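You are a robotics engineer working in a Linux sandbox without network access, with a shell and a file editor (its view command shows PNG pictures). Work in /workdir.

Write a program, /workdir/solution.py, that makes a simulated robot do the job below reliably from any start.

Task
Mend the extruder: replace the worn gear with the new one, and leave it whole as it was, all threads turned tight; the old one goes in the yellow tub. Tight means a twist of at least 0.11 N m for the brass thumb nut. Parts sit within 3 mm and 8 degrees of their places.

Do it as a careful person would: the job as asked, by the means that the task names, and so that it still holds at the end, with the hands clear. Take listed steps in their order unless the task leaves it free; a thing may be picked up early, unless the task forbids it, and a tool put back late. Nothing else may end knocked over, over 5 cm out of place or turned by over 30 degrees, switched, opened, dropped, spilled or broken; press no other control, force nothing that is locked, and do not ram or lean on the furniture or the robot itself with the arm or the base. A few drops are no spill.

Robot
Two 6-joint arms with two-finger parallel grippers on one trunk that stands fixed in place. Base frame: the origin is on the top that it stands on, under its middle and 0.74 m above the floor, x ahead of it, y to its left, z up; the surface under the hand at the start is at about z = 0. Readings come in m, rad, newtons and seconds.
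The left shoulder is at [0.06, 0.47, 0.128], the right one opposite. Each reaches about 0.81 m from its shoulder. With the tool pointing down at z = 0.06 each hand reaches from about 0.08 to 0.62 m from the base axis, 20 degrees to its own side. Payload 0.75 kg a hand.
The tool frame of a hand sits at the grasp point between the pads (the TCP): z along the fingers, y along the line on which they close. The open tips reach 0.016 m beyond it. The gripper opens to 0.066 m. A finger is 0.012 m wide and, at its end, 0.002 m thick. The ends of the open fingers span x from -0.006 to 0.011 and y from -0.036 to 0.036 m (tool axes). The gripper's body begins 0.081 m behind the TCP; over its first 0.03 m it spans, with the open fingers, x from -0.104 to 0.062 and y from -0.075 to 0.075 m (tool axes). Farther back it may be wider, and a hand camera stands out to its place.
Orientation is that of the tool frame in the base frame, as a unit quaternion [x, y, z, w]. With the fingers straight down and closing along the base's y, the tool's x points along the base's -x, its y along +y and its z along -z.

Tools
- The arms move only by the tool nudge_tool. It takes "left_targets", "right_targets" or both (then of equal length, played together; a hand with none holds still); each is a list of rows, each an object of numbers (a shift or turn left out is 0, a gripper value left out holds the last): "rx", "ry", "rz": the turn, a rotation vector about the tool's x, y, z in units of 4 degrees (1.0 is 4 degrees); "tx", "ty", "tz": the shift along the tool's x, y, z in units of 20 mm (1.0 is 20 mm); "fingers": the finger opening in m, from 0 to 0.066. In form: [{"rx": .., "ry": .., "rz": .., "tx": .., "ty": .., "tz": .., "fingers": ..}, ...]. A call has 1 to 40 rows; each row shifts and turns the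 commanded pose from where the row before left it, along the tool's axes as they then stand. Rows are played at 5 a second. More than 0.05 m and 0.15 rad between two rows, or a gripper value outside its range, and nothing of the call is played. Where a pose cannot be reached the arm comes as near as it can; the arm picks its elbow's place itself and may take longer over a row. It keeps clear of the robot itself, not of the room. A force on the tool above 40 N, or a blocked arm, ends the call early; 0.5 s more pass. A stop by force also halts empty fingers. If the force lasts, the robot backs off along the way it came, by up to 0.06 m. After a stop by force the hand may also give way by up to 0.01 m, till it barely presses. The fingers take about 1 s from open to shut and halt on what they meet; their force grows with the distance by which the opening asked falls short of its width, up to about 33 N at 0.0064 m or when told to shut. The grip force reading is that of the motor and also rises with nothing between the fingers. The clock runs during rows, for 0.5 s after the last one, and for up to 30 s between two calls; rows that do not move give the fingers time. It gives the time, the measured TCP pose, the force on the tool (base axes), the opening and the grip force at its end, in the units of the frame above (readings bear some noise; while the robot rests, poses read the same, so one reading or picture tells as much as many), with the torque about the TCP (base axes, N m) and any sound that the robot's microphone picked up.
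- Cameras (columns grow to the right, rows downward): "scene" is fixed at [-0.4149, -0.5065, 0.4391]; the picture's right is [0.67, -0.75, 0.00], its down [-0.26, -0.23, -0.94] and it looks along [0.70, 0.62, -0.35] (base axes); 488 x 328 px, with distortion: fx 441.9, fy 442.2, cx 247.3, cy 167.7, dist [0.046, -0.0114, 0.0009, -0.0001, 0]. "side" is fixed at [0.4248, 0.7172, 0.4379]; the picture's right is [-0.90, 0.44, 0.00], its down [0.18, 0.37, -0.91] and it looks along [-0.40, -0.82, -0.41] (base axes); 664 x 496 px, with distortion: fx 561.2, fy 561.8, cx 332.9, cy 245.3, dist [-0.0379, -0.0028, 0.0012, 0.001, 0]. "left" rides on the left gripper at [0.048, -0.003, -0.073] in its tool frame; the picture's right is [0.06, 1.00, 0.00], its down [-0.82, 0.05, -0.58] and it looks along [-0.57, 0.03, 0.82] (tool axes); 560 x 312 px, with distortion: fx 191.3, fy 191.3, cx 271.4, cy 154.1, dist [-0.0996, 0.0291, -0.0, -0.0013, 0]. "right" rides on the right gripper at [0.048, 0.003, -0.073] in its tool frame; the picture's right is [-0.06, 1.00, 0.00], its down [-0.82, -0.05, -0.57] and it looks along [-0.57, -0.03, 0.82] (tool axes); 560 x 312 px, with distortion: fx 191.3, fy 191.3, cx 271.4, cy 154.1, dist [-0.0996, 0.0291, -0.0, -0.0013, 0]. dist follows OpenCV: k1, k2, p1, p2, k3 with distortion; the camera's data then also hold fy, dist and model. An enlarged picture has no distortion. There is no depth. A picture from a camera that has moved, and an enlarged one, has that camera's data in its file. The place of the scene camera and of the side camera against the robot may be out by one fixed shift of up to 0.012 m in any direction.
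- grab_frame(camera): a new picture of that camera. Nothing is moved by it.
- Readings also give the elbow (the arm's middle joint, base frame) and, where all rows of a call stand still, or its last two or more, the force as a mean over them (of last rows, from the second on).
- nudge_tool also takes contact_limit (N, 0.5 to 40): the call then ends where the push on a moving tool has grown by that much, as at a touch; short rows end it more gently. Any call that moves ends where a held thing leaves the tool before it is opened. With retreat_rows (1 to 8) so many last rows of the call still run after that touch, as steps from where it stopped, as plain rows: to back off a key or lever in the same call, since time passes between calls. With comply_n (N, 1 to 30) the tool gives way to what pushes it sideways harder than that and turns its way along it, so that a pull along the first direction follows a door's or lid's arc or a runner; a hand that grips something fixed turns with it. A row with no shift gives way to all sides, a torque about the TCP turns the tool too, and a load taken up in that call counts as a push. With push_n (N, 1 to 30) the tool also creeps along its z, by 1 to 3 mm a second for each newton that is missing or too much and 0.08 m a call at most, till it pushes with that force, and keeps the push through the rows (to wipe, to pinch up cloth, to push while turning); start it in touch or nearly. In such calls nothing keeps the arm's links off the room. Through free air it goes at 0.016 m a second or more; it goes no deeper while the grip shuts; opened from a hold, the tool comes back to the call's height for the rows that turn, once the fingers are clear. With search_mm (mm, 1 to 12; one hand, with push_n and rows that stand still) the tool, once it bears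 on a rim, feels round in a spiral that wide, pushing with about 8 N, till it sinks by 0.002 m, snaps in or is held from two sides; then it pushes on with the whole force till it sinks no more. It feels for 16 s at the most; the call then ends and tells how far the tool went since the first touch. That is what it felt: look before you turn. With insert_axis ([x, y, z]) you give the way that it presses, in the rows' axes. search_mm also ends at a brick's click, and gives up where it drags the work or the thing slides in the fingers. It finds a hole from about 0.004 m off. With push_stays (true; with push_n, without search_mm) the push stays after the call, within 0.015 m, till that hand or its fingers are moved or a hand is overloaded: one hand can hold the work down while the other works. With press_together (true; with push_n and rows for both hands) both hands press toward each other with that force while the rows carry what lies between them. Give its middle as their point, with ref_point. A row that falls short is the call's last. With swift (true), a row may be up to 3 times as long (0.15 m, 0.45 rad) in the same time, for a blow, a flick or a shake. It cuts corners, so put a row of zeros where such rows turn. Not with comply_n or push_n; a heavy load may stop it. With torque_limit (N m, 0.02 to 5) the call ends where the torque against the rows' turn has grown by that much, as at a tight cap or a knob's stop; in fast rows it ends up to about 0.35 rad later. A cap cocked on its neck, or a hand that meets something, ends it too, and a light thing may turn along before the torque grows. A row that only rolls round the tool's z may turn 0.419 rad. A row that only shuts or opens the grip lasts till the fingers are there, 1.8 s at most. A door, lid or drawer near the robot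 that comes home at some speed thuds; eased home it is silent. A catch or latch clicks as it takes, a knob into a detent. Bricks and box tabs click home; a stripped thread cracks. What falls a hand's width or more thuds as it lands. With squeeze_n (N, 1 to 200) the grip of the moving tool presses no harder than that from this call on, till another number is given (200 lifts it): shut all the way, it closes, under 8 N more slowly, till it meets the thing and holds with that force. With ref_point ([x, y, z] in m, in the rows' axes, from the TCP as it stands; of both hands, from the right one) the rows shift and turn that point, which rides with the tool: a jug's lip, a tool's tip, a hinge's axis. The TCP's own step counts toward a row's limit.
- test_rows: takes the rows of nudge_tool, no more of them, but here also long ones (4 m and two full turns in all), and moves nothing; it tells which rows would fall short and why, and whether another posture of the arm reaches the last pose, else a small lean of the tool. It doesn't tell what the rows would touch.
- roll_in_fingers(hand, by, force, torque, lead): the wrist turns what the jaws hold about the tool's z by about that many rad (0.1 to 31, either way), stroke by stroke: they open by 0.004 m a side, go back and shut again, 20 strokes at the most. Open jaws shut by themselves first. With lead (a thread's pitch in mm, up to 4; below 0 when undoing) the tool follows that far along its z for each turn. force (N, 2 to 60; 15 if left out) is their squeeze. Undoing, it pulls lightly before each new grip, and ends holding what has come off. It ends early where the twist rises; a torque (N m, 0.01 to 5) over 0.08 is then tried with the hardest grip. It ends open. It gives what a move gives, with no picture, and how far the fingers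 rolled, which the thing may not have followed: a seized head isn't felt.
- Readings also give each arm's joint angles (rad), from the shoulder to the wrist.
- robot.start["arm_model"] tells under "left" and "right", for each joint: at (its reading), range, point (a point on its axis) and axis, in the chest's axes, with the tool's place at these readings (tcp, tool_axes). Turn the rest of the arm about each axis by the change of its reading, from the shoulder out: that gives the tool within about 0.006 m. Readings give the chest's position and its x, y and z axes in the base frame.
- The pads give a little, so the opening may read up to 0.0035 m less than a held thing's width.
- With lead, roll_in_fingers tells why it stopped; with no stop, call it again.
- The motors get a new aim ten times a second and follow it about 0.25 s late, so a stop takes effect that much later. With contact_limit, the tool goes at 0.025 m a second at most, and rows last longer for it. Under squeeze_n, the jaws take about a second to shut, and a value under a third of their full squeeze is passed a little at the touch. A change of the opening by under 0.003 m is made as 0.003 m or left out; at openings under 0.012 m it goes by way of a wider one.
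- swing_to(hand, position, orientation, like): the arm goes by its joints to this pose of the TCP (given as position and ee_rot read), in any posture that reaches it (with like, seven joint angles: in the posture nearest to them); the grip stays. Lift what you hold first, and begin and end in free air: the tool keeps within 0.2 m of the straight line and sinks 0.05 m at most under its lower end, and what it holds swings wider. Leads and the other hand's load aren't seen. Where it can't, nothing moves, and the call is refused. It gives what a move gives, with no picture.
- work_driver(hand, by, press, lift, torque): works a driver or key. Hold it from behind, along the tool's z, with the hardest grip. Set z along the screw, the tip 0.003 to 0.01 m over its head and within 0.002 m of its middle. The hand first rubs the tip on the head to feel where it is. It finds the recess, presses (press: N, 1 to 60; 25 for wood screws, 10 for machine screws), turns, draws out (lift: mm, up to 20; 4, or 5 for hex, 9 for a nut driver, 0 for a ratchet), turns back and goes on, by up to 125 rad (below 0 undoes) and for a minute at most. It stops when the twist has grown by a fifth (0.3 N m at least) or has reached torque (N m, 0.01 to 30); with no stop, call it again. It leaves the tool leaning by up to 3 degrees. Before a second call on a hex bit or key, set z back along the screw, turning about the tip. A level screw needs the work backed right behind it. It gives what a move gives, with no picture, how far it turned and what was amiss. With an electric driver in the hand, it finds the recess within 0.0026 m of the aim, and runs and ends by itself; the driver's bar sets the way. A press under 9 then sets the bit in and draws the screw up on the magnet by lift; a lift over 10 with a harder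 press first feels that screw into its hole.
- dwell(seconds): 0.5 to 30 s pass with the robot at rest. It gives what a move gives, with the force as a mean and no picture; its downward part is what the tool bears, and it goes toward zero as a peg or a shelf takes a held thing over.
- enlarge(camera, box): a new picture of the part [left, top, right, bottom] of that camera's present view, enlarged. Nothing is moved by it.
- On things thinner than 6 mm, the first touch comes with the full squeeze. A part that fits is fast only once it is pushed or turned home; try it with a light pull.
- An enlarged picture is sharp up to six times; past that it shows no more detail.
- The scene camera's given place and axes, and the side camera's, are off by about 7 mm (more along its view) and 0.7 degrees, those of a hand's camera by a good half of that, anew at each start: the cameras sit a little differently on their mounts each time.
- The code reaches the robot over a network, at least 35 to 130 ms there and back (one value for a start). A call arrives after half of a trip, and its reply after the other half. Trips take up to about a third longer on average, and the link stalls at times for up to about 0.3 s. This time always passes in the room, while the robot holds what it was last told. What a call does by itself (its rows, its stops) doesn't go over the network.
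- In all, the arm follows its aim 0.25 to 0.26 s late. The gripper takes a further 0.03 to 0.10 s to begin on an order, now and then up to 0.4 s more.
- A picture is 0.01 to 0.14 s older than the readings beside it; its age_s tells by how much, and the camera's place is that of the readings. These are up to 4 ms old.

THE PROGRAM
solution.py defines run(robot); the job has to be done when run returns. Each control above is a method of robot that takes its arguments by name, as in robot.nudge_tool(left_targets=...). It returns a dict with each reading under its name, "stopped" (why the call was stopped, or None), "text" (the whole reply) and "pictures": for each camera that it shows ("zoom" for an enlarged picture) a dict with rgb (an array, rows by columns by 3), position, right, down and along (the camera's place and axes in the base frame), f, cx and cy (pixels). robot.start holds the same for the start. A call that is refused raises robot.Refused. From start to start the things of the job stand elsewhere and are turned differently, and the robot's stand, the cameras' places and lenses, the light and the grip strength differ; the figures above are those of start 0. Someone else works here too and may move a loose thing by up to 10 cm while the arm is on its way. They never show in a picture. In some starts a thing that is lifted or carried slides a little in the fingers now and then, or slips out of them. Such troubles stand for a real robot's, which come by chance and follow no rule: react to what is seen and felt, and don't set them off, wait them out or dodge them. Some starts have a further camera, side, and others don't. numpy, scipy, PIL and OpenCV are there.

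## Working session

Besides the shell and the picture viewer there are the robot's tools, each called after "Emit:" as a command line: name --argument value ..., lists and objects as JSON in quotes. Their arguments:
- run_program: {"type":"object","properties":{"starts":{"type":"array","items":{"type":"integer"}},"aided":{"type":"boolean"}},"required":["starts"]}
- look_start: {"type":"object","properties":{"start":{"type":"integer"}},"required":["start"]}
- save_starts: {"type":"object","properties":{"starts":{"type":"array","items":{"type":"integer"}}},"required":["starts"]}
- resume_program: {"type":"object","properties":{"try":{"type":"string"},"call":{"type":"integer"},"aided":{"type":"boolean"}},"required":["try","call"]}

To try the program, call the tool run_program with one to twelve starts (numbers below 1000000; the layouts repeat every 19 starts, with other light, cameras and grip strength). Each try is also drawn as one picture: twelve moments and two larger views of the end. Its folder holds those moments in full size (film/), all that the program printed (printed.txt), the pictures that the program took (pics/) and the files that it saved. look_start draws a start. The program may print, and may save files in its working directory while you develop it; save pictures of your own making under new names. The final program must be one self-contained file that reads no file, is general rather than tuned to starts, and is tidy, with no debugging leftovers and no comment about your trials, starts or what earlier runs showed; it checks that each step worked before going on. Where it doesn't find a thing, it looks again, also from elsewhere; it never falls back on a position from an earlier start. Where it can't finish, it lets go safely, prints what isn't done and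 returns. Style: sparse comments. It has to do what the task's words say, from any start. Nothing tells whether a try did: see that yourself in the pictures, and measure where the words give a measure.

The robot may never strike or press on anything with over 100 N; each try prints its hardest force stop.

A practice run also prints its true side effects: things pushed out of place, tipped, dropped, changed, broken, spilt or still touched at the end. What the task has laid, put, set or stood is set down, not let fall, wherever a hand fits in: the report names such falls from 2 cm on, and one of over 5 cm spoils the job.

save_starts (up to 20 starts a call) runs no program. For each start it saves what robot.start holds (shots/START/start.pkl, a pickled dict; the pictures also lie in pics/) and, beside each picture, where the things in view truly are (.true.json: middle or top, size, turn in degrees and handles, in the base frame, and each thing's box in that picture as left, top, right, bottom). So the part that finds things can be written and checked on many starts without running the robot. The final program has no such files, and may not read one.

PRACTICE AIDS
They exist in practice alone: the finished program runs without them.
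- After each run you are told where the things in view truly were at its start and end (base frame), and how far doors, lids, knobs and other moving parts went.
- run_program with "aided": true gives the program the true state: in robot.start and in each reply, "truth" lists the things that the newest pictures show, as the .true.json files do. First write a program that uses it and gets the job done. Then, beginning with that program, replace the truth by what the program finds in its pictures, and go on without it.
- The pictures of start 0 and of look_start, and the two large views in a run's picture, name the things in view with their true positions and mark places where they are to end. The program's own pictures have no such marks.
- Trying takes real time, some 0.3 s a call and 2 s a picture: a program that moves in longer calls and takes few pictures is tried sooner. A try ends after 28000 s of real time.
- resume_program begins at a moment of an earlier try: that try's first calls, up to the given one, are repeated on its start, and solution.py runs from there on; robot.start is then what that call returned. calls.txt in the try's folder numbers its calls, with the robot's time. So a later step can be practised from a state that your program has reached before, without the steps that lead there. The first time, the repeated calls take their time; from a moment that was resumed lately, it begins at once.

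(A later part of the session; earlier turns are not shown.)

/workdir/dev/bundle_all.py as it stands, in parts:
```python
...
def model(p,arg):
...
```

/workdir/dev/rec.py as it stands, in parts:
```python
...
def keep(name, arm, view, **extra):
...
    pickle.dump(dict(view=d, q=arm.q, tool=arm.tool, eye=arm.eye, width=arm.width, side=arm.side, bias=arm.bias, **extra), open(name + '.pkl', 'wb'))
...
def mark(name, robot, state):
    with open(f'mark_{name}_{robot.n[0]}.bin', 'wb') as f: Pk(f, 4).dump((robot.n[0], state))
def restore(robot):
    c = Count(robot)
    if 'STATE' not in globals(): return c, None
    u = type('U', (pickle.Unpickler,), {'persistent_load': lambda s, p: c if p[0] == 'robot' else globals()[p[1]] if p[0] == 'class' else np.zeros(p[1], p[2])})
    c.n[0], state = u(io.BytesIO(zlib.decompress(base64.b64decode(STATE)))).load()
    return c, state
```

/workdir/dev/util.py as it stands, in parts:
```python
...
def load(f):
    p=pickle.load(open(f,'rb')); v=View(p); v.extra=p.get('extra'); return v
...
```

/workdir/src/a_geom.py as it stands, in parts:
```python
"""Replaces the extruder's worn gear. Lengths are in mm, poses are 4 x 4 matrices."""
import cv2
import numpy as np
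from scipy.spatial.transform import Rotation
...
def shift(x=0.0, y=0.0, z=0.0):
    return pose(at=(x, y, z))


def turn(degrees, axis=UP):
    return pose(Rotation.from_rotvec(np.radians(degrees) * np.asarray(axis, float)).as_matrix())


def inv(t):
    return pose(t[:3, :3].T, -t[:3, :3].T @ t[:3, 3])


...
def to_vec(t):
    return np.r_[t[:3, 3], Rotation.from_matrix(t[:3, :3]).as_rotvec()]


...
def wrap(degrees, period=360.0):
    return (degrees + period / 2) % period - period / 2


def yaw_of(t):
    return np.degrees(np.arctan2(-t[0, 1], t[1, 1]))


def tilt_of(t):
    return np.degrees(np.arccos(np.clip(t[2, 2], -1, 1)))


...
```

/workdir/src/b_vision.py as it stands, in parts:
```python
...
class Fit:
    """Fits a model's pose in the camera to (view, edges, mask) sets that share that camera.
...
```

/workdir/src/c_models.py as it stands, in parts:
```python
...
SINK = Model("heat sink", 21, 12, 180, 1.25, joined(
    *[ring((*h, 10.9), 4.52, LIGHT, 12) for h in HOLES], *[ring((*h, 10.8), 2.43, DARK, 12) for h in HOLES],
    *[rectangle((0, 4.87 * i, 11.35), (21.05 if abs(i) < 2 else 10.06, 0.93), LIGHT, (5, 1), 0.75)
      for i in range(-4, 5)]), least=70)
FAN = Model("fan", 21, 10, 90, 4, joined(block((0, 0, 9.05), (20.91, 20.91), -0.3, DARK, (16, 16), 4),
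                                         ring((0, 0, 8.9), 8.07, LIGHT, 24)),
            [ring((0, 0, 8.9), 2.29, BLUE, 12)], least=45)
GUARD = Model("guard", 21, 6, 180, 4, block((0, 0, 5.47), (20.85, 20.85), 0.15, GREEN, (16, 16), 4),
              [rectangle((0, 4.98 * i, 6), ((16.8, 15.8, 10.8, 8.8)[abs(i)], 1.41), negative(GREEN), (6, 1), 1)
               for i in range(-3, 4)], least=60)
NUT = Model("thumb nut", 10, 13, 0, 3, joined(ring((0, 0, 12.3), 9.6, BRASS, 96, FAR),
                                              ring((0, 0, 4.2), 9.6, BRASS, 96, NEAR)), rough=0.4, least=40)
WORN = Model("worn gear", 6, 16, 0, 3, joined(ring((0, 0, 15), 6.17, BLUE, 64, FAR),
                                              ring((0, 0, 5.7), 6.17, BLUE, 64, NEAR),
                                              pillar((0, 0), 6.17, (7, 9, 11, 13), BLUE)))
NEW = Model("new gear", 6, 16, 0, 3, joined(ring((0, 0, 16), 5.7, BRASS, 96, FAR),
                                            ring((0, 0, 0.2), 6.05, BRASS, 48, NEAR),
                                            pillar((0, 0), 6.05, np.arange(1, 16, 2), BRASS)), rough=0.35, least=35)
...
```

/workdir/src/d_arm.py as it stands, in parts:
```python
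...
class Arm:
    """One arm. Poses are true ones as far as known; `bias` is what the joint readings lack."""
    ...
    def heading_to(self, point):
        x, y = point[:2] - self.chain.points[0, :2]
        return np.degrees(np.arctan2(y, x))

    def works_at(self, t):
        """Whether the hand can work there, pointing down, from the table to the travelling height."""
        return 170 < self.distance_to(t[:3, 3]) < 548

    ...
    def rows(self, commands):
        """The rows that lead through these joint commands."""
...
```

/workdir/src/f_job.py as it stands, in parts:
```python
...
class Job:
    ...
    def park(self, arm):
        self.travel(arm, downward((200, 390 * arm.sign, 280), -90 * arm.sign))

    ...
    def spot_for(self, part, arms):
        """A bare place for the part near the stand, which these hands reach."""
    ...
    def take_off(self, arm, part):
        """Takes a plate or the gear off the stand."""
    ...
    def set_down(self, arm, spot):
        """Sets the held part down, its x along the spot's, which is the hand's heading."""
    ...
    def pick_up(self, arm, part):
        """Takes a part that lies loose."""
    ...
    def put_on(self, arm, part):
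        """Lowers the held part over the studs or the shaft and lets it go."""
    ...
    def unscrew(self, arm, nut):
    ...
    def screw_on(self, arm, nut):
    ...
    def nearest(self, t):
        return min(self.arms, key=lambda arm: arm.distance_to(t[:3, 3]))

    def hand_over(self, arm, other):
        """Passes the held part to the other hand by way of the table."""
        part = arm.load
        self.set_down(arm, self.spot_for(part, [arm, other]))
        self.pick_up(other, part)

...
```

```bash
cd /workdir && cat src/e_table.py src/f_job.py; cat dev/mk.sh dev/rec.py dev/util.py dev/mont.py
```

```text
# ---------------------------------------------------------------- free places

class Table:
    """A map of where the table top is bare, and of the low things on it."""

    CORNER, CELL, SHAPE = np.array([-200.0, -600.0]), 5.0, (160, 240)

    def __init__(self):
        cells = self.CORNER + self.CELL * grid_of(*map(np.arange, self.SHAPE))
        self.points = np.c_[cells, np.zeros(len(cells))].reshape(*self.SHAPE, 3)
        self.bare = np.zeros(self.SHAPE, bool)
        self.low = np.zeros(self.SHAPE, bool)

    def add_view(self, view):
        tone = np.log(cv2.GaussianBlur(view.smooth, (0, 0), 1.0) + 4)
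        tone[..., :2] -= tone[..., 2:]
        seen = apply(inv(view.pose), self.points)
        pixels = view.project(seen)
        ok = view.inside(pixels) & (seen[..., 2] > 0)
        u, v = pixels[ok].round().astype(int).T
        clear = view.mask[v, u] == 0
        ok[ok], tone = clear, tone[v, u][clear]
        usual = tone[np.linalg.norm(self.points[ok][:, :2] - view.pose[:2, 3], axis=1) < 300]
        red, green, light = (tone - np.median(usual[usual[:, 0] > np.percentile(usual[:, 0], 40)], axis=0)).T
        self.bare[ok] |= (red > -0.1) & (red < 0.25) & (np.abs(green - 0.65 * red) < 0.07) & (light > -0.7)

    def box(self, t, half):
        return (np.abs(apply(inv(t), self.points)[..., :2]) < half).all(-1)

    def disc(self, t, radius):
        return np.linalg.norm(self.points[..., :2] - t[:2, 3], axis=-1) < radius

    def tall(self):
        """Whatever is neither bare table nor known to be low, and the robot's trunk."""
        unknown = cv2.morphologyEx(np.uint8(~self.bare & ~self.low), cv2.MORPH_OPEN, np.ones((3, 3), np.uint8))
        return (unknown > 0) | self.disc(np.eye(4), 52)

    def gaps(self, blocked, points):
        """How far the points are from the nearest blocked cell."""
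        distance = self.CELL * cv2.distanceTransform(np.uint8(~blocked), cv2.DIST_L2, 5)
        index = ((points[..., :2] - self.CORNER) / self.CELL).round().astype(int).clip(0, np.array(self.SHAPE) - 1)
        return distance[index[..., 0], index[..., 1]]

    def spots(self, blocked, tall, span, heading_at):
        """Free places with headings for the hand, and how much room each has to spare.

        The span is the half size of a part with the open fingers beside it."""
        at = self.points[::3, ::3].reshape(-1, 3)
        at = at[self.gaps(blocked, at) > min(span)]
        places = [shift(*p) @ turn(heading_at(p) + aside) for p in at for aside in (0, 30, -30, 60, -60)]
        if not places:
            return []
        fingers = grid_of(np.linspace(-span[0], span[0], 5), np.linspace(-span[1], span[1], 7), [0])
        body = grid_of(np.linspace(-62, 104, 10), np.linspace(-75, 75, 9), [0])
        room = np.minimum(self.gaps(blocked, np.array([apply(t, fingers) for t in places])).min(1),
                          self.gaps(tall, np.array([apply(t, body) for t in places])).min(1))
        return [(t, spare) for t, spare in zip(places, room) if spare > 0]


# ---------------------------------------------------------------- the job

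TRAVEL = 150.0
LOOKOUTS = [(200, 220), (200, 390), (110, 250), (290, 250)]
STROKE, THREAD, PITCH = 330.0, 2200.0, 0.7
TIGHT = 0.17

# Doubts of a guessed pose: across, up (mm), tilt, yaw (degrees).
UNKNOWN, ROUGH, NEARBY, CLOSE = (24, 15, 4, 90), (18, 4, 1, 12), (8, 3, 0.6, 3), (5, 2, 0.4, 2)


class Dropped(Exception):
    """The part has left the fingers."""


class Part:
    """A part, its home on the stand and how it is gripped; `place` is where it lies loose."""

    def __init__(self, model, home, grip, width, opening, forward=3.0, aside=0.0):
        self.model, self.name, self.home = model, model.name, home
        self.grip, self.width, self.opening, self.forward, self.aside = grip, width, opening, forward, aside
        self.place = self.heading = None

    def tool_at(self, t, heading, above=0.0):
        """The tool's pose for gripping the part at t; the heading is in the room."""
        return t @ turn(heading - yaw_of(t)) @ shift(self.forward, 0, self.grip + above) @ FLIP


def upright(t):
    return shift(*t[:3, 3]) @ turn(yaw_of(t))


def apart(a, b):
    return np.linalg.norm(a[:2, 3] - b[:2, 3])


class Job:
    def __init__(self, robot):
        self.arms = [Arm(robot, side) for side in ("left", "right")]
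        self.nuts = [Part(NUT, shift(*s, 98), 21.5, 18.6, 38, forward=0) for s in STUDS]
        self.plates = [Part(SINK, shift(z=70), 19, 41.4, 58), Part(FAN, shift(z=82), 19, 41.4, 58),
                       Part(GUARD, shift(z=92), 17.8, 41.4, 58)]
        self.worn, self.new = [Part(model, shift(z=52), 24, 11.2, 24, aside=33) for model in (WORN, NEW)]
        self.mounted = [self.worn] + self.plates + self.nuts
        self.table = Table()
        self.stand = self.dish = self.tub = None
        self.active = None

    # ---- moving

    def use(self, arm):
        """Only one hand at a time works over the table."""
        if self.active not in (None, arm):
            self.park(self.active)
        self.active = arm

    def park(self, arm):
        self.travel(arm, downward((200, 390 * arm.sign, 280), -90 * arm.sign))

    def travel(self, arm, target):
        """Up, across above everything, and down."""
        here, way = arm.tool, []
        if apart(here, target) > 12 or abs(wrap(yaw_of(here @ FLIP) - yaw_of(target @ FLIP))) > 15:
            if here[2, 3] < TRAVEL - 4:
                arm.move(shift(z=TRAVEL - here[2, 3]) @ here, step=10)
            arm.unwind()
            if target[2, 3] < TRAVEL - 4:
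                way = [shift(z=TRAVEL - target[2, 3]) @ target]
        for t in way + [target]:
            arm.move(t, step=25 if t[2, 3] > TRAVEL - 5 else 10)

    def over(self, t, heading, back, height):
        return shift(*t[:2, 3], height) @ turn(heading) @ shift(-back) @ FLIP

    def facing(self, arm, t, period=180):
        """The heading along t's x that suits the arm best."""
        natural = arm.heading_to(t[:3, 3])
        return natural + wrap(yaw_of(t) - natural, period)

    # ---- looking

    def stand_model(self):
        return stand_model([(part.model, part.home) for part in self.mounted])

    def sight(self, arm, model, guess, doubt):
        view = arm.look(apply(guess, model.corners(doubt[0] + 3)))
        return match(view, model, guess, doubt, arm.load_boxes())

    def find(self, arm, model, guess, radius, doubt=ROUGH, allowed=lambda t: True, first=()):
        """Searches round the guess, from one viewpoint after another."""
        heading = arm.heading_to(guess[:3, 3])
        near = [self.over(guess, heading + aside, back, 250)
                for aside, back in ((0, 100), (0, 20), (0, 170), (45, 100), (-45, 100))]
        yaws = np.arange(0, model.period or 1, 10)
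        for viewpoint in list(first) + near + self.lookouts(arm):
            if not arm.reaches(viewpoint):
                continue
            self.travel(arm, viewpoint)
            view = arm.look(apply(guess, model.corners(radius)))
            for score, t in search(view, upright(guess), model.outline, radius, model.step, yaws, 4):
                if score > 0.28 and allowed(t):
                    seen = self.sight(arm, model, t, doubt)
                    if seen is not None:
                        return seen
        raise Trouble(f"the {model.name} is nowhere to be seen")

    def lookouts(self, arm):
        return [downward((x, y * arm.sign, 280), -90 * arm.sign) for x, y in LOOKOUTS]

    def see_stand(self, arm, doubt=NEARBY):
        """Updates the stand's pose from where the hand is; tells whether it was seen."""
        seen = self.sight(arm, self.stand_model(), self.stand, doubt)
        if seen is not None:
            self.stand = seen if arm.load else arm.level(seen)
        return seen is not None

    def go_to_stand(self, arm, pose_for):
        """Travels to a pose that depends on the stand's, until the stand is seen where it was expected."""
        self.use(arm)
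        for _ in range(4):
            before = self.stand
            self.travel(arm, pose_for())
            if not self.see_stand(arm, ROUGH):
                seen = self.find(arm, self.stand_model(), self.stand, 130, (18, 4, 1, 90))
                self.stand = seen @ turn(180 * round(wrap(yaw_of(before) - yaw_of(seen)) / 180))
            elif apart(before, self.stand) < 8:
                return
        raise Trouble("the extruder doesn't stay in its place")

    def survey(self):
        for arm in self.arms:
            self.park(arm)
        for arm in self.arms:
            arm.calibrate()
            first = self.stand
            guess, radius = (shift(220, 0), 210) if first is None else (first, 110)
            seen = self.find(arm, self.stand_model(), guess, radius, UNKNOWN, first=self.lookouts(arm)[:1])
            self.stand = arm.level(seen)
            for aside in (40, -40, 0):
                heading = arm.heading_to(self.stand[:3, 3]) + aside
                viewpoint = self.over(self.stand, heading, 60, 200)
                viewpoint = viewpoint if arm.reaches(viewpoint) else self.over(self.stand, heading, 140, 200)
                if arm.reaches(viewpoint):
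                    self.travel(arm, viewpoint)
                    self.see_stand(arm, (24, 8, 3, 8))
            if first is not None:
                self.stand = self.stand @ turn(180 * round(wrap(yaw_of(first) - yaw_of(self.stand)) / 180))
                if apart(first, self.stand) < 30:
                    self.stand = arm.rebase(first[:2, 3] - self.stand[:2, 3]) @ self.stand
            self.table.low |= self.table.box(self.stand, (80, 65))
            for lookout in self.lookouts(arm)[:2]:
                self.travel(arm, lookout)
                self.table.add_view(arm.picture())
        self.dish, self.tub = self.find_tray(DISH), self.find_tray(TUB)
        self.new.place = self.dish @ shift(z=4)

    def find_tray(self, model):
        for arm in self.arms[::1 if model is DISH else -1]:
            self.use(arm)
            try:
                seen = self.find(arm, model, shift(220, 250 * arm.sign), 200, first=self.lookouts(arm)[1::-1],
                                 allowed=lambda t: apart(t, self.stand) > 80)
            except Trouble:
                continue
            self.table.low |= self.table.box(seen, 80)
            return upright(seen)
        raise Trouble(f"the {model.name} is nowhere to be seen")

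    def spot_for(self, part, arms):
        """A bare place for the part near the stand, which these hands reach."""
        table = self.table
        tall = table.tall() | table.disc(self.stand, 36)
        blocked = tall | ~table.bare & table.low | table.box(self.stand, (68, 53))
        blocked |= table.box(self.dish, 62) | table.box(self.tub, 62)
        for other in self.nuts + self.plates + [self.worn, self.new]:
            if other.place is not None and other is not part:
                blocked |= table.box(other.place, other.model.half + 2)
        span = (max(part.model.half + 4, 16), part.opening / 2 + 12)
        spots = table.spots(blocked, tall, span, arms[0].heading_to)
        spots.sort(key=lambda s: apart(s[0], self.stand) - 8 * min(s[1], 15))
        for t, _ in spots:
            headings = [yaw_of(t) + wrap(arm.heading_to(t[:3, 3]) - yaw_of(t) + 90, 360) // 180 * 180 for arm in arms]
            if all(arm.works_at(t) for arm in arms):
                return t
        raise Trouble(f"no free place for the {part.name}")

    # ---- handling

    def grip(self, arm, part, at):
        """Shuts the fingers on the part, which lies at that pose."""
        arm.fingers(0)
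        if abs(arm.width - part.width) > 2.5:
            arm.fingers(part.opening)
            return False
        held = inv(arm.tool) @ at
        held[1, 3] = 0
        arm.load, arm.held = part, held
        return True

    def release(self, arm):
        part, at = arm.load, arm.tool @ arm.held
        arm.load = None
        arm.fingers(part.opening)
        return at

    def check_load(self, arm, view=None):
        """Looks how the part sits in the fingers."""
        part, guess = arm.load, arm.tool @ arm.held
        view = view or arm.look(apply(guess, part.model.corners(8)))
        seen = match(view, part.model, guess, (5, 2.5, 4, 1) if part.model.period else (5, 1.5, 0.3, 0))
        if seen is not None:
            arm.held = inv(arm.tool) @ seen
        return seen is not None

    def take_off(self, arm, part):
        """Takes a plate or the gear off the stand."""
        heading = lambda: self.facing(arm, self.stand) + part.aside
        tool = lambda above: part.tool_at(self.stand @ part.home, heading(), above)
        arm.fingers(part.opening)
        for _ in range(3):
            self.go_to_stand(arm, lambda: tool(TRAVEL - part.home[2, 3] - part.grip))
            arm.move(tool(16), step=10)
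            if not self.see_stand(arm):
                continue
            arm.settle(tool(13), 0.8)
            arm.descend(tool(0))
            if self.grip(arm, part, self.stand @ part.home):
                self.mounted.remove(part)
                part.heading = heading() - yaw_of(self.stand)
                arm.move(shift(z=(STUD_TOP if part.model.period else SHAFT_TOP) + 6 - part.home[2, 3]) @ arm.tool,
                         step=3, free=False)
                return
        raise Trouble(f"the {part.name} can't be gripped")

    def set_down(self, arm, spot):
        """Sets the held part down, its x along the spot's, which is the hand's heading."""
        part = arm.load
        self.travel(arm, part.tool_at(spot, yaw_of(spot), TRAVEL - part.grip - spot[2, 3]))
        self.check_load(arm)
        rest = spot @ turn(yaw_of(arm.tool @ arm.held) - yaw_of(spot)) @ inv(arm.held)
        arm.move(shift(z=10) @ rest, step=12)
        arm.move(shift(z=-3) @ rest, step=3, free=False)
        part.place, part.heading = upright(self.release(arm)), yaw_of(spot)
        arm.move(shift(z=30) @ arm.tool, step=8)
        seen = self.sight(arm, part.model, part.place, NEARBY)
        if seen is not None:
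            part.place = upright(seen)

    def pick_up(self, arm, part):
        """Takes a part that lies loose."""
        self.use(arm)
        arm.fingers(part.opening)
        model = part.model

        def tool(above):
            natural = arm.heading_to(part.place[:3, 3])
            heading = natural if part.heading is None else natural + wrap(part.heading - natural, 180)
            if model.period:
                heading += wrap(yaw_of(part.place) - heading, model.period)
            return part.tool_at(part.place, heading, above)

        for _ in range(5):
            for above, doubt in ((70, ROUGH), (model.height + 6, NEARBY)):
                self.travel(arm, tool(above))
                seen = self.sight(arm, model, part.place, doubt)
                if seen is None:
                    part.place = upright(self.find(arm, model, part.place, 120, allowed=self.in_the_open))
                    break
                part.place = upright(seen)
            else:
                arm.settle(tool(model.height + 2), 0.8)
                arm.descend(tool(0))
                if self.grip(arm, part, part.place):
                    part.place = None
                    arm.move(shift(z=30) @ arm.tool, step=8)
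                    self.check_load(arm)
                    return
        raise Trouble(f"the {part.name} can't be picked up")

    def in_the_open(self, t):
        return self.table.gaps(self.table.tall(), t[:3, 3]) > 0

    def put_on(self, arm, part):
        """Lowers the held part over the studs or the shaft and lets it go."""
        gear = part.model is NEW
        tip = SHAFT_TOP if gear else STUD_TOP
        rest = part.home[2, 3] + (THREAD / 360 * PITCH if part.model is NUT else 0)

        def tool(height):
            t = self.stand @ shift(*part.home[:2, 3], height)
            heading = self.facing(arm, self.stand) + part.aside
            own = yaw_of(downward((0, 0, 0), heading) @ arm.held) - yaw_of(t)
            return t @ turn(180 * round(own / 180) if part.model.period else own) @ inv(arm.held)

        for attempt in range(6):
            self.go_to_stand(arm, lambda: tool(TRAVEL - part.grip))
            arm.move(tool(tip + 8), step=10)
            self.check_load(arm)
            if not self.see_stand(arm, CLOSE):
                continue
            arm.settle(tool(tip + 3), 0.6, 8)
            arm.move(tool(max(tip - 6, rest - 2)), step=2, free=False)
            height = (inv(self.stand) @ arm.tool @ arm.held)[2, 3]
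            if height < tip - 2:
                if part.model is not NUT:
                    arm.move(tool(rest - 2), step=3, free=False)
                self.release(arm)
                self.mounted.append(part)
                return
        raise Trouble(f"the {part.name} doesn't go on")

    # ---- nuts

    def wind(self, arm, nut, raised, start):
        """Rolls the open hand to the start of a stroke and grips the nut, which stands so much above its seat."""
        arm.load = None
        arm.send(arm.rest_rows() + [{"fingers": nut.opening / 1000}] + arm.roll_rows(start - arm.roll))
        nut.home[2, 3] = 98 + raised
        for _ in range(3):
            if not self.see_stand(arm):
                self.above_nut(arm, nut)
                arm.send(arm.rest_rows() + arm.roll_rows(start - arm.roll))
                continue
            target = nut.tool_at(self.stand @ nut.home, yaw_of(arm.tool @ FLIP), -0.25 * raised)
            if arm.tool[2, 3] > target[2, 3] + 15:
                arm.move(shift(z=10) @ target, step=8)
                continue
            arm.settle(target, 0.8)
            if self.grip(arm, nut, self.stand @ nut.home):
                return
        raise Trouble("the thumb nut can't be gripped")

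    def above_nut(self, arm, nut):
        self.go_to_stand(arm, lambda: nut.tool_at(self.stand @ nut.home, self.facing(arm, self.stand), 28))

    def unscrew(self, arm, nut):
        arm.fingers(nut.opening)
        self.above_nut(arm, nut)
        for stroke in range(11):
            self.wind(arm, nut, min(stroke * STROKE, THREAD) / 360 * PITCH, STROKE / 2)
            arm.send(arm.roll_rows(-STROKE))
            if (stroke + 1) * STROKE > THREAD:
                before = arm.tool[2, 3]
                arm.move(shift(z=3) @ arm.tool, step=2, free=False)
                if arm.tool[2, 3] > before + 1.5:
                    self.mounted.remove(nut)
                    arm.move(shift(z=12) @ arm.tool, step=4)
                    return
        raise Trouble("a thumb nut doesn't come off")

    def screw_on(self, arm, nut):
        turned, idle = 0.0, []
        for stroke in range(12):
            self.wind(arm, nut, max(THREAD - turned, 0) / 360 * PITCH, -STROKE / 2)
            left, twist = STROKE, 0.0
            while left > 0 or (twist > 0.05 and arm.roll < 170):
                step = 5 if twist > 0.05 else np.clip(THREAD - 300 - turned, 18, max(left, 18))
                arm.send(arm.roll_rows(step))
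                left, turned = left - step, turned + step
                twist = -arm.twist - np.median(idle) if len(idle) >= 3 else 0.0
                if twist > TIGHT:
                    nut.home[2, 3] = 98
                    self.release(arm)
                    return
                if twist < 0.05:
                    idle.append(-arm.twist)
        raise Trouble("a thumb nut doesn't turn tight")

    # ---- the steps

    def nearest(self, t):
        return min(self.arms, key=lambda arm: arm.distance_to(t[:3, 3]))

    def hand_over(self, arm, other):
        """Passes the held part to the other hand by way of the table."""
        part = arm.load
        self.set_down(arm, self.spot_for(part, [arm, other]))
        self.pick_up(other, part)

    def run(self):
        self.survey()
        arm = self.nearest(self.stand)
        for part in self.nuts + self.plates[::-1]:
            self.unscrew(arm, part) if part.model is NUT else self.take_off(arm, part)
            self.set_down(arm, self.spot_for(part, [arm]))
        last = self.nearest(self.tub)
        first = last if last.works_at(self.stand) else arm
        self.take_off(first, self.worn)
        if first is not last:
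            self.hand_over(first, last)
        self.set_down(last, shift(*self.tub[:2, 3], 4) @ turn(last.heading_to(self.tub[:3, 3])))
        first = self.nearest(self.new.place)
        last = first if first.works_at(self.stand) else arm
        self.pick_up(first, self.new)
        if first is not last:
            self.hand_over(first, last)
        self.put_on(last, self.new)
        for part in self.plates + self.nuts[::-1]:
            self.pick_up(arm, part)
            self.put_on(arm, part)
            if part.model is NUT:
                self.screw_on(arm, part)
        self.park(arm)


def run(robot):
    Job(robot).run()
#!/bin/bash
# mk.sh [-m markfile] files...
cd /workdir; M=""; if [ "$1" = -m ]; then M=$2; shift 2; fi
cat src/*.py dev/rec.py "$@" > solution.py
if [ -n "$M" ]; then python3 -c "
import base64,zlib;print('STATE =',base64.b64encode(zlib.compress(open('$M','rb').read())))" >> solution.py; fi
python3 -c "exec(open('solution.py').read())"


import pickle, time
np.set_printoptions(precision=2, suppress=True, linewidth=200)
def keep(name, arm, view, **extra):
    cv2.imwrite(name + '.jpg', view.rgb[..., ::-1], [1, 97, cv2.IMWRITE_JPEG_SAMPLING_FACTOR, cv2.IMWRITE_JPEG_SAMPLING_FACTOR_444])
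    v = View.__new__(View); v.__dict__.update(view.__dict__); d = dict(v.__dict__); d.pop('smooth'); d.pop('rgb'); d.pop('mask', 0)
    pickle.dump(dict(view=d, q=arm.q, tool=arm.tool, eye=arm.eye, width=arm.width, side=arm.side, bias=arm.bias, **extra), open(name + '.pkl', 'wb'))
def truth(reply, name, k=0):
    t = [t for t in reply['truth'] if t['name'] == name and 'centre' in t][k]
    return shift(*(1000 * np.array(t['centre']))) @ turn(t['yaw'])
import base64, zlib, io
class Count:
    def __init__(s, robot, n=0): s.__dict__['r'] = robot; s.__dict__['n'] = [n]
    def __getattr__(s, k):
        v = getattr(s.r, k)
        if k in ('start', 'Refused'): return v
        def f(**kw):
            s.n[0] += 1; return v(**kw)
        return f
class Pk(pickle.Pickler):
    def persistent_id(s, o):
        if isinstance(o, Count): return ('robot',)
        if isinstance(o, type) and globals().get(o.__name__) is o and o.__module__ == __name__: return ('class', o.__name__)
        if isinstance(o, np.ndarray) and o.ndim == 3 and o.size > 1e5: return ('blank', o.shape, o.dtype.str)
    def reducer_override(s, o):
        if not isinstance(o, type) and type(o).__module__ == __name__ and not callable(o): return (object.__new__, (type(o),), o.__dict__)
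        return NotImplemented
def mark(name, robot, state):
    with open(f'mark_{name}_{robot.n[0]}.bin', 'wb') as f: Pk(f, 4).dump((robot.n[0], state))
def restore(robot):
    c = Count(robot)
    if 'STATE' not in globals(): return c, None
    u = type('U', (pickle.Unpickler,), {'persistent_load': lambda s, p: c if p[0] == 'robot' else globals()[p[1]] if p[0] == 'class' else np.zeros(p[1], p[2])})
    c.n[0], state = u(io.BytesIO(zlib.decompress(base64.b64decode(STATE)))).load()
    return c, state
import pickle,glob,os,sys
for _f in sorted(glob.glob('/workdir/src/*.py')):
    if os.path.basename(_f)[0] in os.environ.get('PARTS','abcdefghijklmnopqrstuvw'): exec(compile(open(_f).read(),_f,'exec'))
np.set_printoptions(precision=2,suppress=True,linewidth=200)
def load(f):
    p=pickle.load(open(f,'rb')); v=View(p); v.extra=p.get('extra'); return v
def grid(ims,cols):
    ims=list(ims)
    while len(ims)%cols: ims.append(ims[0]*0)
    return np.vstack([np.hstack(ims[i:i+cols]) for i in range(0,len(ims),cols)])
def bgr(v,s=1,g=0.75):
    im=cv2.resize(v.rgb[...,::-1],None,fx=s,fy=s,interpolation=cv2.INTER_CUBIC); return (255*(im/255.)**g).astype(np.uint8)
def dots(im,us,s,col,r=18):
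    for u in us: cv2.circle(im,tuple(((u+.5)*s*16-8).astype(int)),r,col,-1,cv2.LINE_AA,4)
    return im
def draw(v,t,E,s=1.5,boxes=(),mask=None,im=None,txt=None):
    im=bgr(v,s) if im is None else im
    E=E[visible(v,t,E,boxes,mask)]
    if len(E):
        n,tg,w=find_edges(v,t,E,3); u=v.project(apply(t,E[:,:3])); g=(w>0)&(np.abs(((tg-u)*n).sum(1))<1.5)
        dots(im,u[g],s,(255,255,0)); dots(im,u[~g],s,(0,0,255))
    if txt: cv2.putText(im,txt,(4,14),0,0.5,(0,255,255))
    return im
def ortho(v,T,z,half,res=0.1,c=(0,0),st=None):
    n=int(round(2*half/res)); x=-half+np.arange(n)*res; X,Y=np.meshgrid(x+c[0],-x+c[1]); m=v.project(apply(T,np.stack([X,Y,X*0+z],-1))).astype(np.float32)
    im=cv2.remap(v.rgb[...,::-1],m[...,0],m[...,1],cv2.INTER_CUBIC); im=(255*(im/255.)**0.65).astype(np.uint8)
    st=st or (5 if half>12 else 2)
    for g in range(-100,101,st):
        for ax in (0,1):
            i=int(round((g-c[0]+half)/res)) if ax==0 else int(round((half-g+c[1])/res))
            if 0<=i<len(x):
                sl=(slice(None,None,4),i) if ax==0 else (i,slice(None,None,4)); im[sl]=(255,255,0)
                cv2.putText(im,str(g),(i+1,10) if ax==0 else (0,i-2),0,0.35,(0,255,255))
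    return im
def bundle(groups,Ts,model,par,free,boxes=(),rngs=(8,6,4,3,3),prior=None,T0=None,quiet=False,pprior=0.3):
    """groups[i]: list of (view,arg,mask) sharing pose Ts[i]; model(par,arg)->edges"""
    par=dict(par); nv=len(groups); nf=len(free); T0=list(Ts) if T0 is None else T0; Ts=list(Ts)
    for rng in rngs:
        M=[]
        for i,g in enumerate(groups):
            for v,arg,mask in g:
                E=model(par,arg); ok=visible(v,Ts[i],E,boxes(arg) if callable(boxes) else boxes,mask)
                if ok.any(): M.append((i,v,arg,ok,*find_edges(v,Ts[i],E[ok],rng)))
        for it in range(4):
            H=np.eye(6*nv+nf)*1e-6; b=np.zeros(6*nv+nf); sc=max(rng/1.5*0.75**it,0.6); st=[]; cache={}
            for i,v,arg,ok,n,tg,w in M:
                key=repr(arg)
                if key not in cache: cache[key]=[model(par,arg)]+[model({**par,k:par[k]+1e-3},arg) for k in free]
                Es=cache[key]; u,Jm=pixel_jacobian(v,Ts[i],Es[0][ok,:3],n); r=((tg-u)*n).sum(1)
                Jm=np.c_[tuple([Jm]+[((v.project(apply(Ts[i],e[ok,:3]))-u)*n).sum(1)/1e-3 for e in Es[1:]])]
                ww=w/(1+(r/sc)**2)**2; ix=np.r_[6*i+np.arange(6),6*nv+np.arange(nf)].astype(int)
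                H[np.ix_(ix,ix)]+=Jm.T@(Jm*ww[:,None]); b[ix]+=Jm.T@(ww*r)
                good=(w>0)&(np.abs(r)<1.5); st.append((good.mean(),np.sqrt(np.mean(r[good]**2)) if good.any() else 9))
            if prior is not None:
                K=1/np.r_[prior[:3],np.radians(prior[3:])]**2
                for i in range(nv):
                    ix=6*i+np.arange(6); H[ix,ix]+=K; b[ix]-=K*to_vec(inv(T0[i])@Ts[i])
            ix=6*nv+np.arange(nf); H[ix,ix]+=pprior
            d=np.linalg.solve(H,b); Ts=[T@from_vec(d[6*i:6*i+6]) for i,T in enumerate(Ts)]
            for j,k in enumerate(free): par[k]+=d[6*nv+j]
    if not quiet:
        sd=np.sqrt(np.diag(np.linalg.inv(H))[6*nv:])*0.4
        print(', '.join('%s=%.2f(%.2f)'%(k,par[k],s) for k,s in zip(free,sd))); st=np.array(st); print('share mean %.2f min %.2f rms %.2f'%(st[:,0].mean(),st[:,0].min(),st[:,1].mean()))
    return Ts,par
def rload(f):
    d=pickle.load(open(f,'rb')); v=View.__new__(View); v.__dict__.update(d['view'])
    if 'rgb' not in d['view']: v.rgb=cv2.imread(f[:-4]+'.jpg')[...,::-1].copy()
    v.smooth=cv2.GaussianBlur(v.rgb.astype(np.float32),(0,0),0.7); d['v']=v
    d['mask']=v.mask=hull_mask(v,[apply(inv(d['eye']),p) for p in finger_outline(d['width'])]); return d
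import sys,cv2,numpy as np,os
out=sys.argv[1]; cols=int(sys.argv[2]); fs=sys.argv[3:]
ims=[]
for f in fs:
    im=cv2.imread(f)
    if im is None: continue
    if ims and im.shape!=ims[0].shape: im=cv2.resize(im,(ims[0].shape[1],ims[0].shape[0]))
    g=float(os.environ.get('G',1))
    if g!=1: im=(255*(im/255.)**(1/g)).astype(np.uint8)
    cv2.putText(im,os.path.basename(f)[:-4],(4,14),0,0.5,(0,255,255),1); ims.append(im)
while len(ims)%cols: ims.append(ims[0]*0)
m=np.vstack([np.hstack(ims[i:i+cols]) for i in range(0,len(ims),cols)])
s=float(os.environ.get('S',1))
if s!=1: m=cv2.resize(m,None,fx=s,fy=s,interpolation=cv2.INTER_AREA if s<1 else cv2.INTER_CUBIC)
cv2.imwrite(out,m)
```

```bash
cd /workdir && cat > dev/w1.py <<'EOF'

import traceback
LOG = dict(n=0, depth=0, robot=None, t=0.0, arm=None)
def say(*a):
    print('%4.0f c%-3d' % (LOG['t'], LOG['robot'].n[0]), ' ' * LOG['depth'] + ' '.join(str(x) for x in a))
def ps(t):
    return 'None' if t is None else '(%.1f %.1f %.1f y%.1f t%.1f)' % (*t[:3, 3], yaw_of(t), tilt_of(t))
def brief(x):
    if isinstance(x, Arm): return x.side[0].upper()
    if isinstance(x, (Part, Model)): return x.name
    if isinstance(x, np.ndarray) and x.shape == (4, 4): return ps(x)
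    if isinstance(x, float): return '%.1f' % x
    if isinstance(x, list): return '[' + ','.join(brief(y) for y in x) + ']'
    return '' if callable(x) else str(x)
def traced(cls, name, post=None):
    f = getattr(cls, name)
    def g(self, *a, **k):
        say(name, *[brief(x) for x in a]); LOG['depth'] += 1
        try:
            r = f(self, *a, **k)
            if post: say('->', post(self, r, *a))
            return r
        finally: LOG['depth'] -= 1
    setattr(cls, name, g)
_read = Arm.read
def read(self, reply):
    _read(self, reply); LOG['t'] = reply['time']
    if reply.get('stopped'): say('STOPPED', self.side, reply['stopped'], 'F', self.force, 'w %.1f' % self.width)
Arm.read = read
_pic = Arm.picture
def picture(self, box=None):
    v = _pic(self, box); LOG['n'] += 1; v.n = LOG['n']; LOG['arm'] = self
    keep('p%03d' % v.n, self, v); return v
Arm.picture = picture
_Fit = Fit.__init__
def fit_init(self, *a, **k):
    _Fit(self, *a, **k); LOG['fit'] = self
Fit.__init__ = fit_init
_match = match
def match(view, model, guess, doubt, hiding=(), **k):
    LOG['fit'] = None
    r = _match(view, model, guess, doubt, hiding, **k); f = LOG['fit']
    got = None if f is None else view.pose @ f.pose
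    pickle.dump(dict(guess=guess, doubt=doubt, hiding=hiding, got=got, name=model.name, edges=model.edges.astype(np.float32), outline=len(model.outline), boxes=model.boxes, ok=r is not None), open('m%03d_%s.pkl' % (view.n, model.name[:4].strip()), 'wb'))
    say('p%03d' % view.n, model.name, 'ok' if r is not None else 'FAIL', '' if f is None else 'sh %.2f n %d %s d %s' % (f.share, f.count, ps(got), to_vec(inv(guess) @ got) * (1, 1, 1, 57.3, 57.3, 57.3)))
    return r
_settle = Arm.settle
def settle(self, *a, **k):
    n = LOG['robot'].n[0]; m = _settle(self, *a, **k); say('settle', LOG['robot'].n[0] - n, m * (1, 1, 1, 57.3, 57.3, 57.3)); return m
Arm.settle = settle
for n in 'survey find_tray find take_off set_down pick_up put_on unscrew screw_on hand_over'.split():
    if hasattr(Job, n): traced(Job, n)
traced(Job, 'spot_for', lambda s, r, *a: ps(r))
traced(Job, 'grip', lambda s, r, arm, part, *a: '%s w %.1f F %s held %s' % (r, arm.width, arm.force, ps(arm.held @ np.eye(4)) if r else ''))
traced(Job, 'release', lambda s, r, arm, *a: '%s in stand %s F %s' % (ps(r), ps(inv(s.stand) @ r), arm.force))
_rr = Arm.send
def send(self, rows, **o):
    r = _rr(self, rows, **o)
    if self.load is not None and self.load.model is NUT and 'rz' in rows[-1] and len(rows[-1]) == 1: say('roll %.0f twist %.3f w %.1f' % (self.roll, self.twist, self.width))
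    return r
Arm.send = send
def run(robot):
    robot, state = restore(robot); LOG['robot'] = robot
    job = Job(robot) if state is None else state
    if state is not None:
        LOG['n'] = 500
        for p in job.nuts + job.plates + [job.worn, job.new]: p.model = [m for m in (NUT, SINK, FAN, GUARD, WORN, NEW) if m.name == p.name][0]
    try:
        while job.done < len(job.steps()):
            mark(job.done, robot, job)
            job.steps()[job.done](); job.done += 1
        say('END')
    except Exception:
        print(traceback.format_exc()[-900:])
EOF
python3 - <<'EOF'
import re
s=open('/workdir/src/f_job.py').read()
i=s.index('    def run(self):')
s=s[:i]+'''    def lay_aside(self, part):
        arm = self.nearest(self.stand)
        self.unscrew(arm, part) if part.model is NUT else self.take_off(arm, part)
        self.set_down(arm, self.spot_for(part, [arm]))

    def discard(self, part):
        last = self.nearest(self.tub)
        first = last if last.works_at(self.stand) else self.nearest(self.stand)
        self.take_off(first, part)
        if first is not last:
            self.hand_over(first, last)
        self.set_down(last, shift(*self.tub[:2, 3], 4) @ turn(last.heading_to(self.tub[:3, 3])))

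    def mount(self, part):
        first = self.nearest(part.place if part is self.new else self.stand)
        last = first if first.works_at(self.stand) else self.nearest(self.stand)
        self.pick_up(first, part)
        if first is not last:
            self.hand_over(first, last)
        self.put_on(last, part)
        if part.model is NUT:
            self.screw_on(last, part)

    def steps(self):
        return ([self.survey] + [partial(self.lay_aside, part) for part in self.nuts + self.plates[::-1]]
                + [partial(self.discard, self.worn)]
                + [partial(self.mount, part) for part in [self.new] + self.plates + self.nuts[::-1]]
                + [lambda: self.park(self.active)])


def run(robot):
    for step in Job(robot).steps():
        step()
'''
s=s.replace("        self.active = None\n","        self.active = None\n        self.done = 0\n")
s=s.replace("            headings = [yaw_of(t) + wrap(arm.heading_to(t[:3, 3]) - yaw_of(t) + 90, 360) // 180 * 180 for arm in arms]\n","")
open('/workdir/src/f_job.py','w').write(s)
s=open('/workdir/src/a_geom.py').read()
s=s.replace("import cv2\n","from functools import partial\n\nimport cv2\n",1)
open('/workdir/src/a_geom.py','w').write(s)
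EOF
dev/mk.sh dev/w1.py && python3 -c "
import pickle
L=pickle.load(open('dev/layouts.pkl','rb'))
print(type(L)); 
for k in (L if isinstance(L,dict) else range(len(L))): print(k, str(L[k])[:300]); break
"
```

```text
<class 'dict'>
0 {'extruder motor': {'name': 'extruder motor', 'centre': [0.184, -0.008, 0.053], 'size': [0.13, 0.1, 0.106], 'yaw': -44.0, 'tilt': 0, 'foot_top_z': [0.0, 0.106], 'box': [126, -6, 144, 4]}, 'idler lever': {'name': 'idler lever', 'centre': [0.19, -0.024, 0.06], 'size': [0.011, 0.057, 0.02], 'yaw': -44.
```

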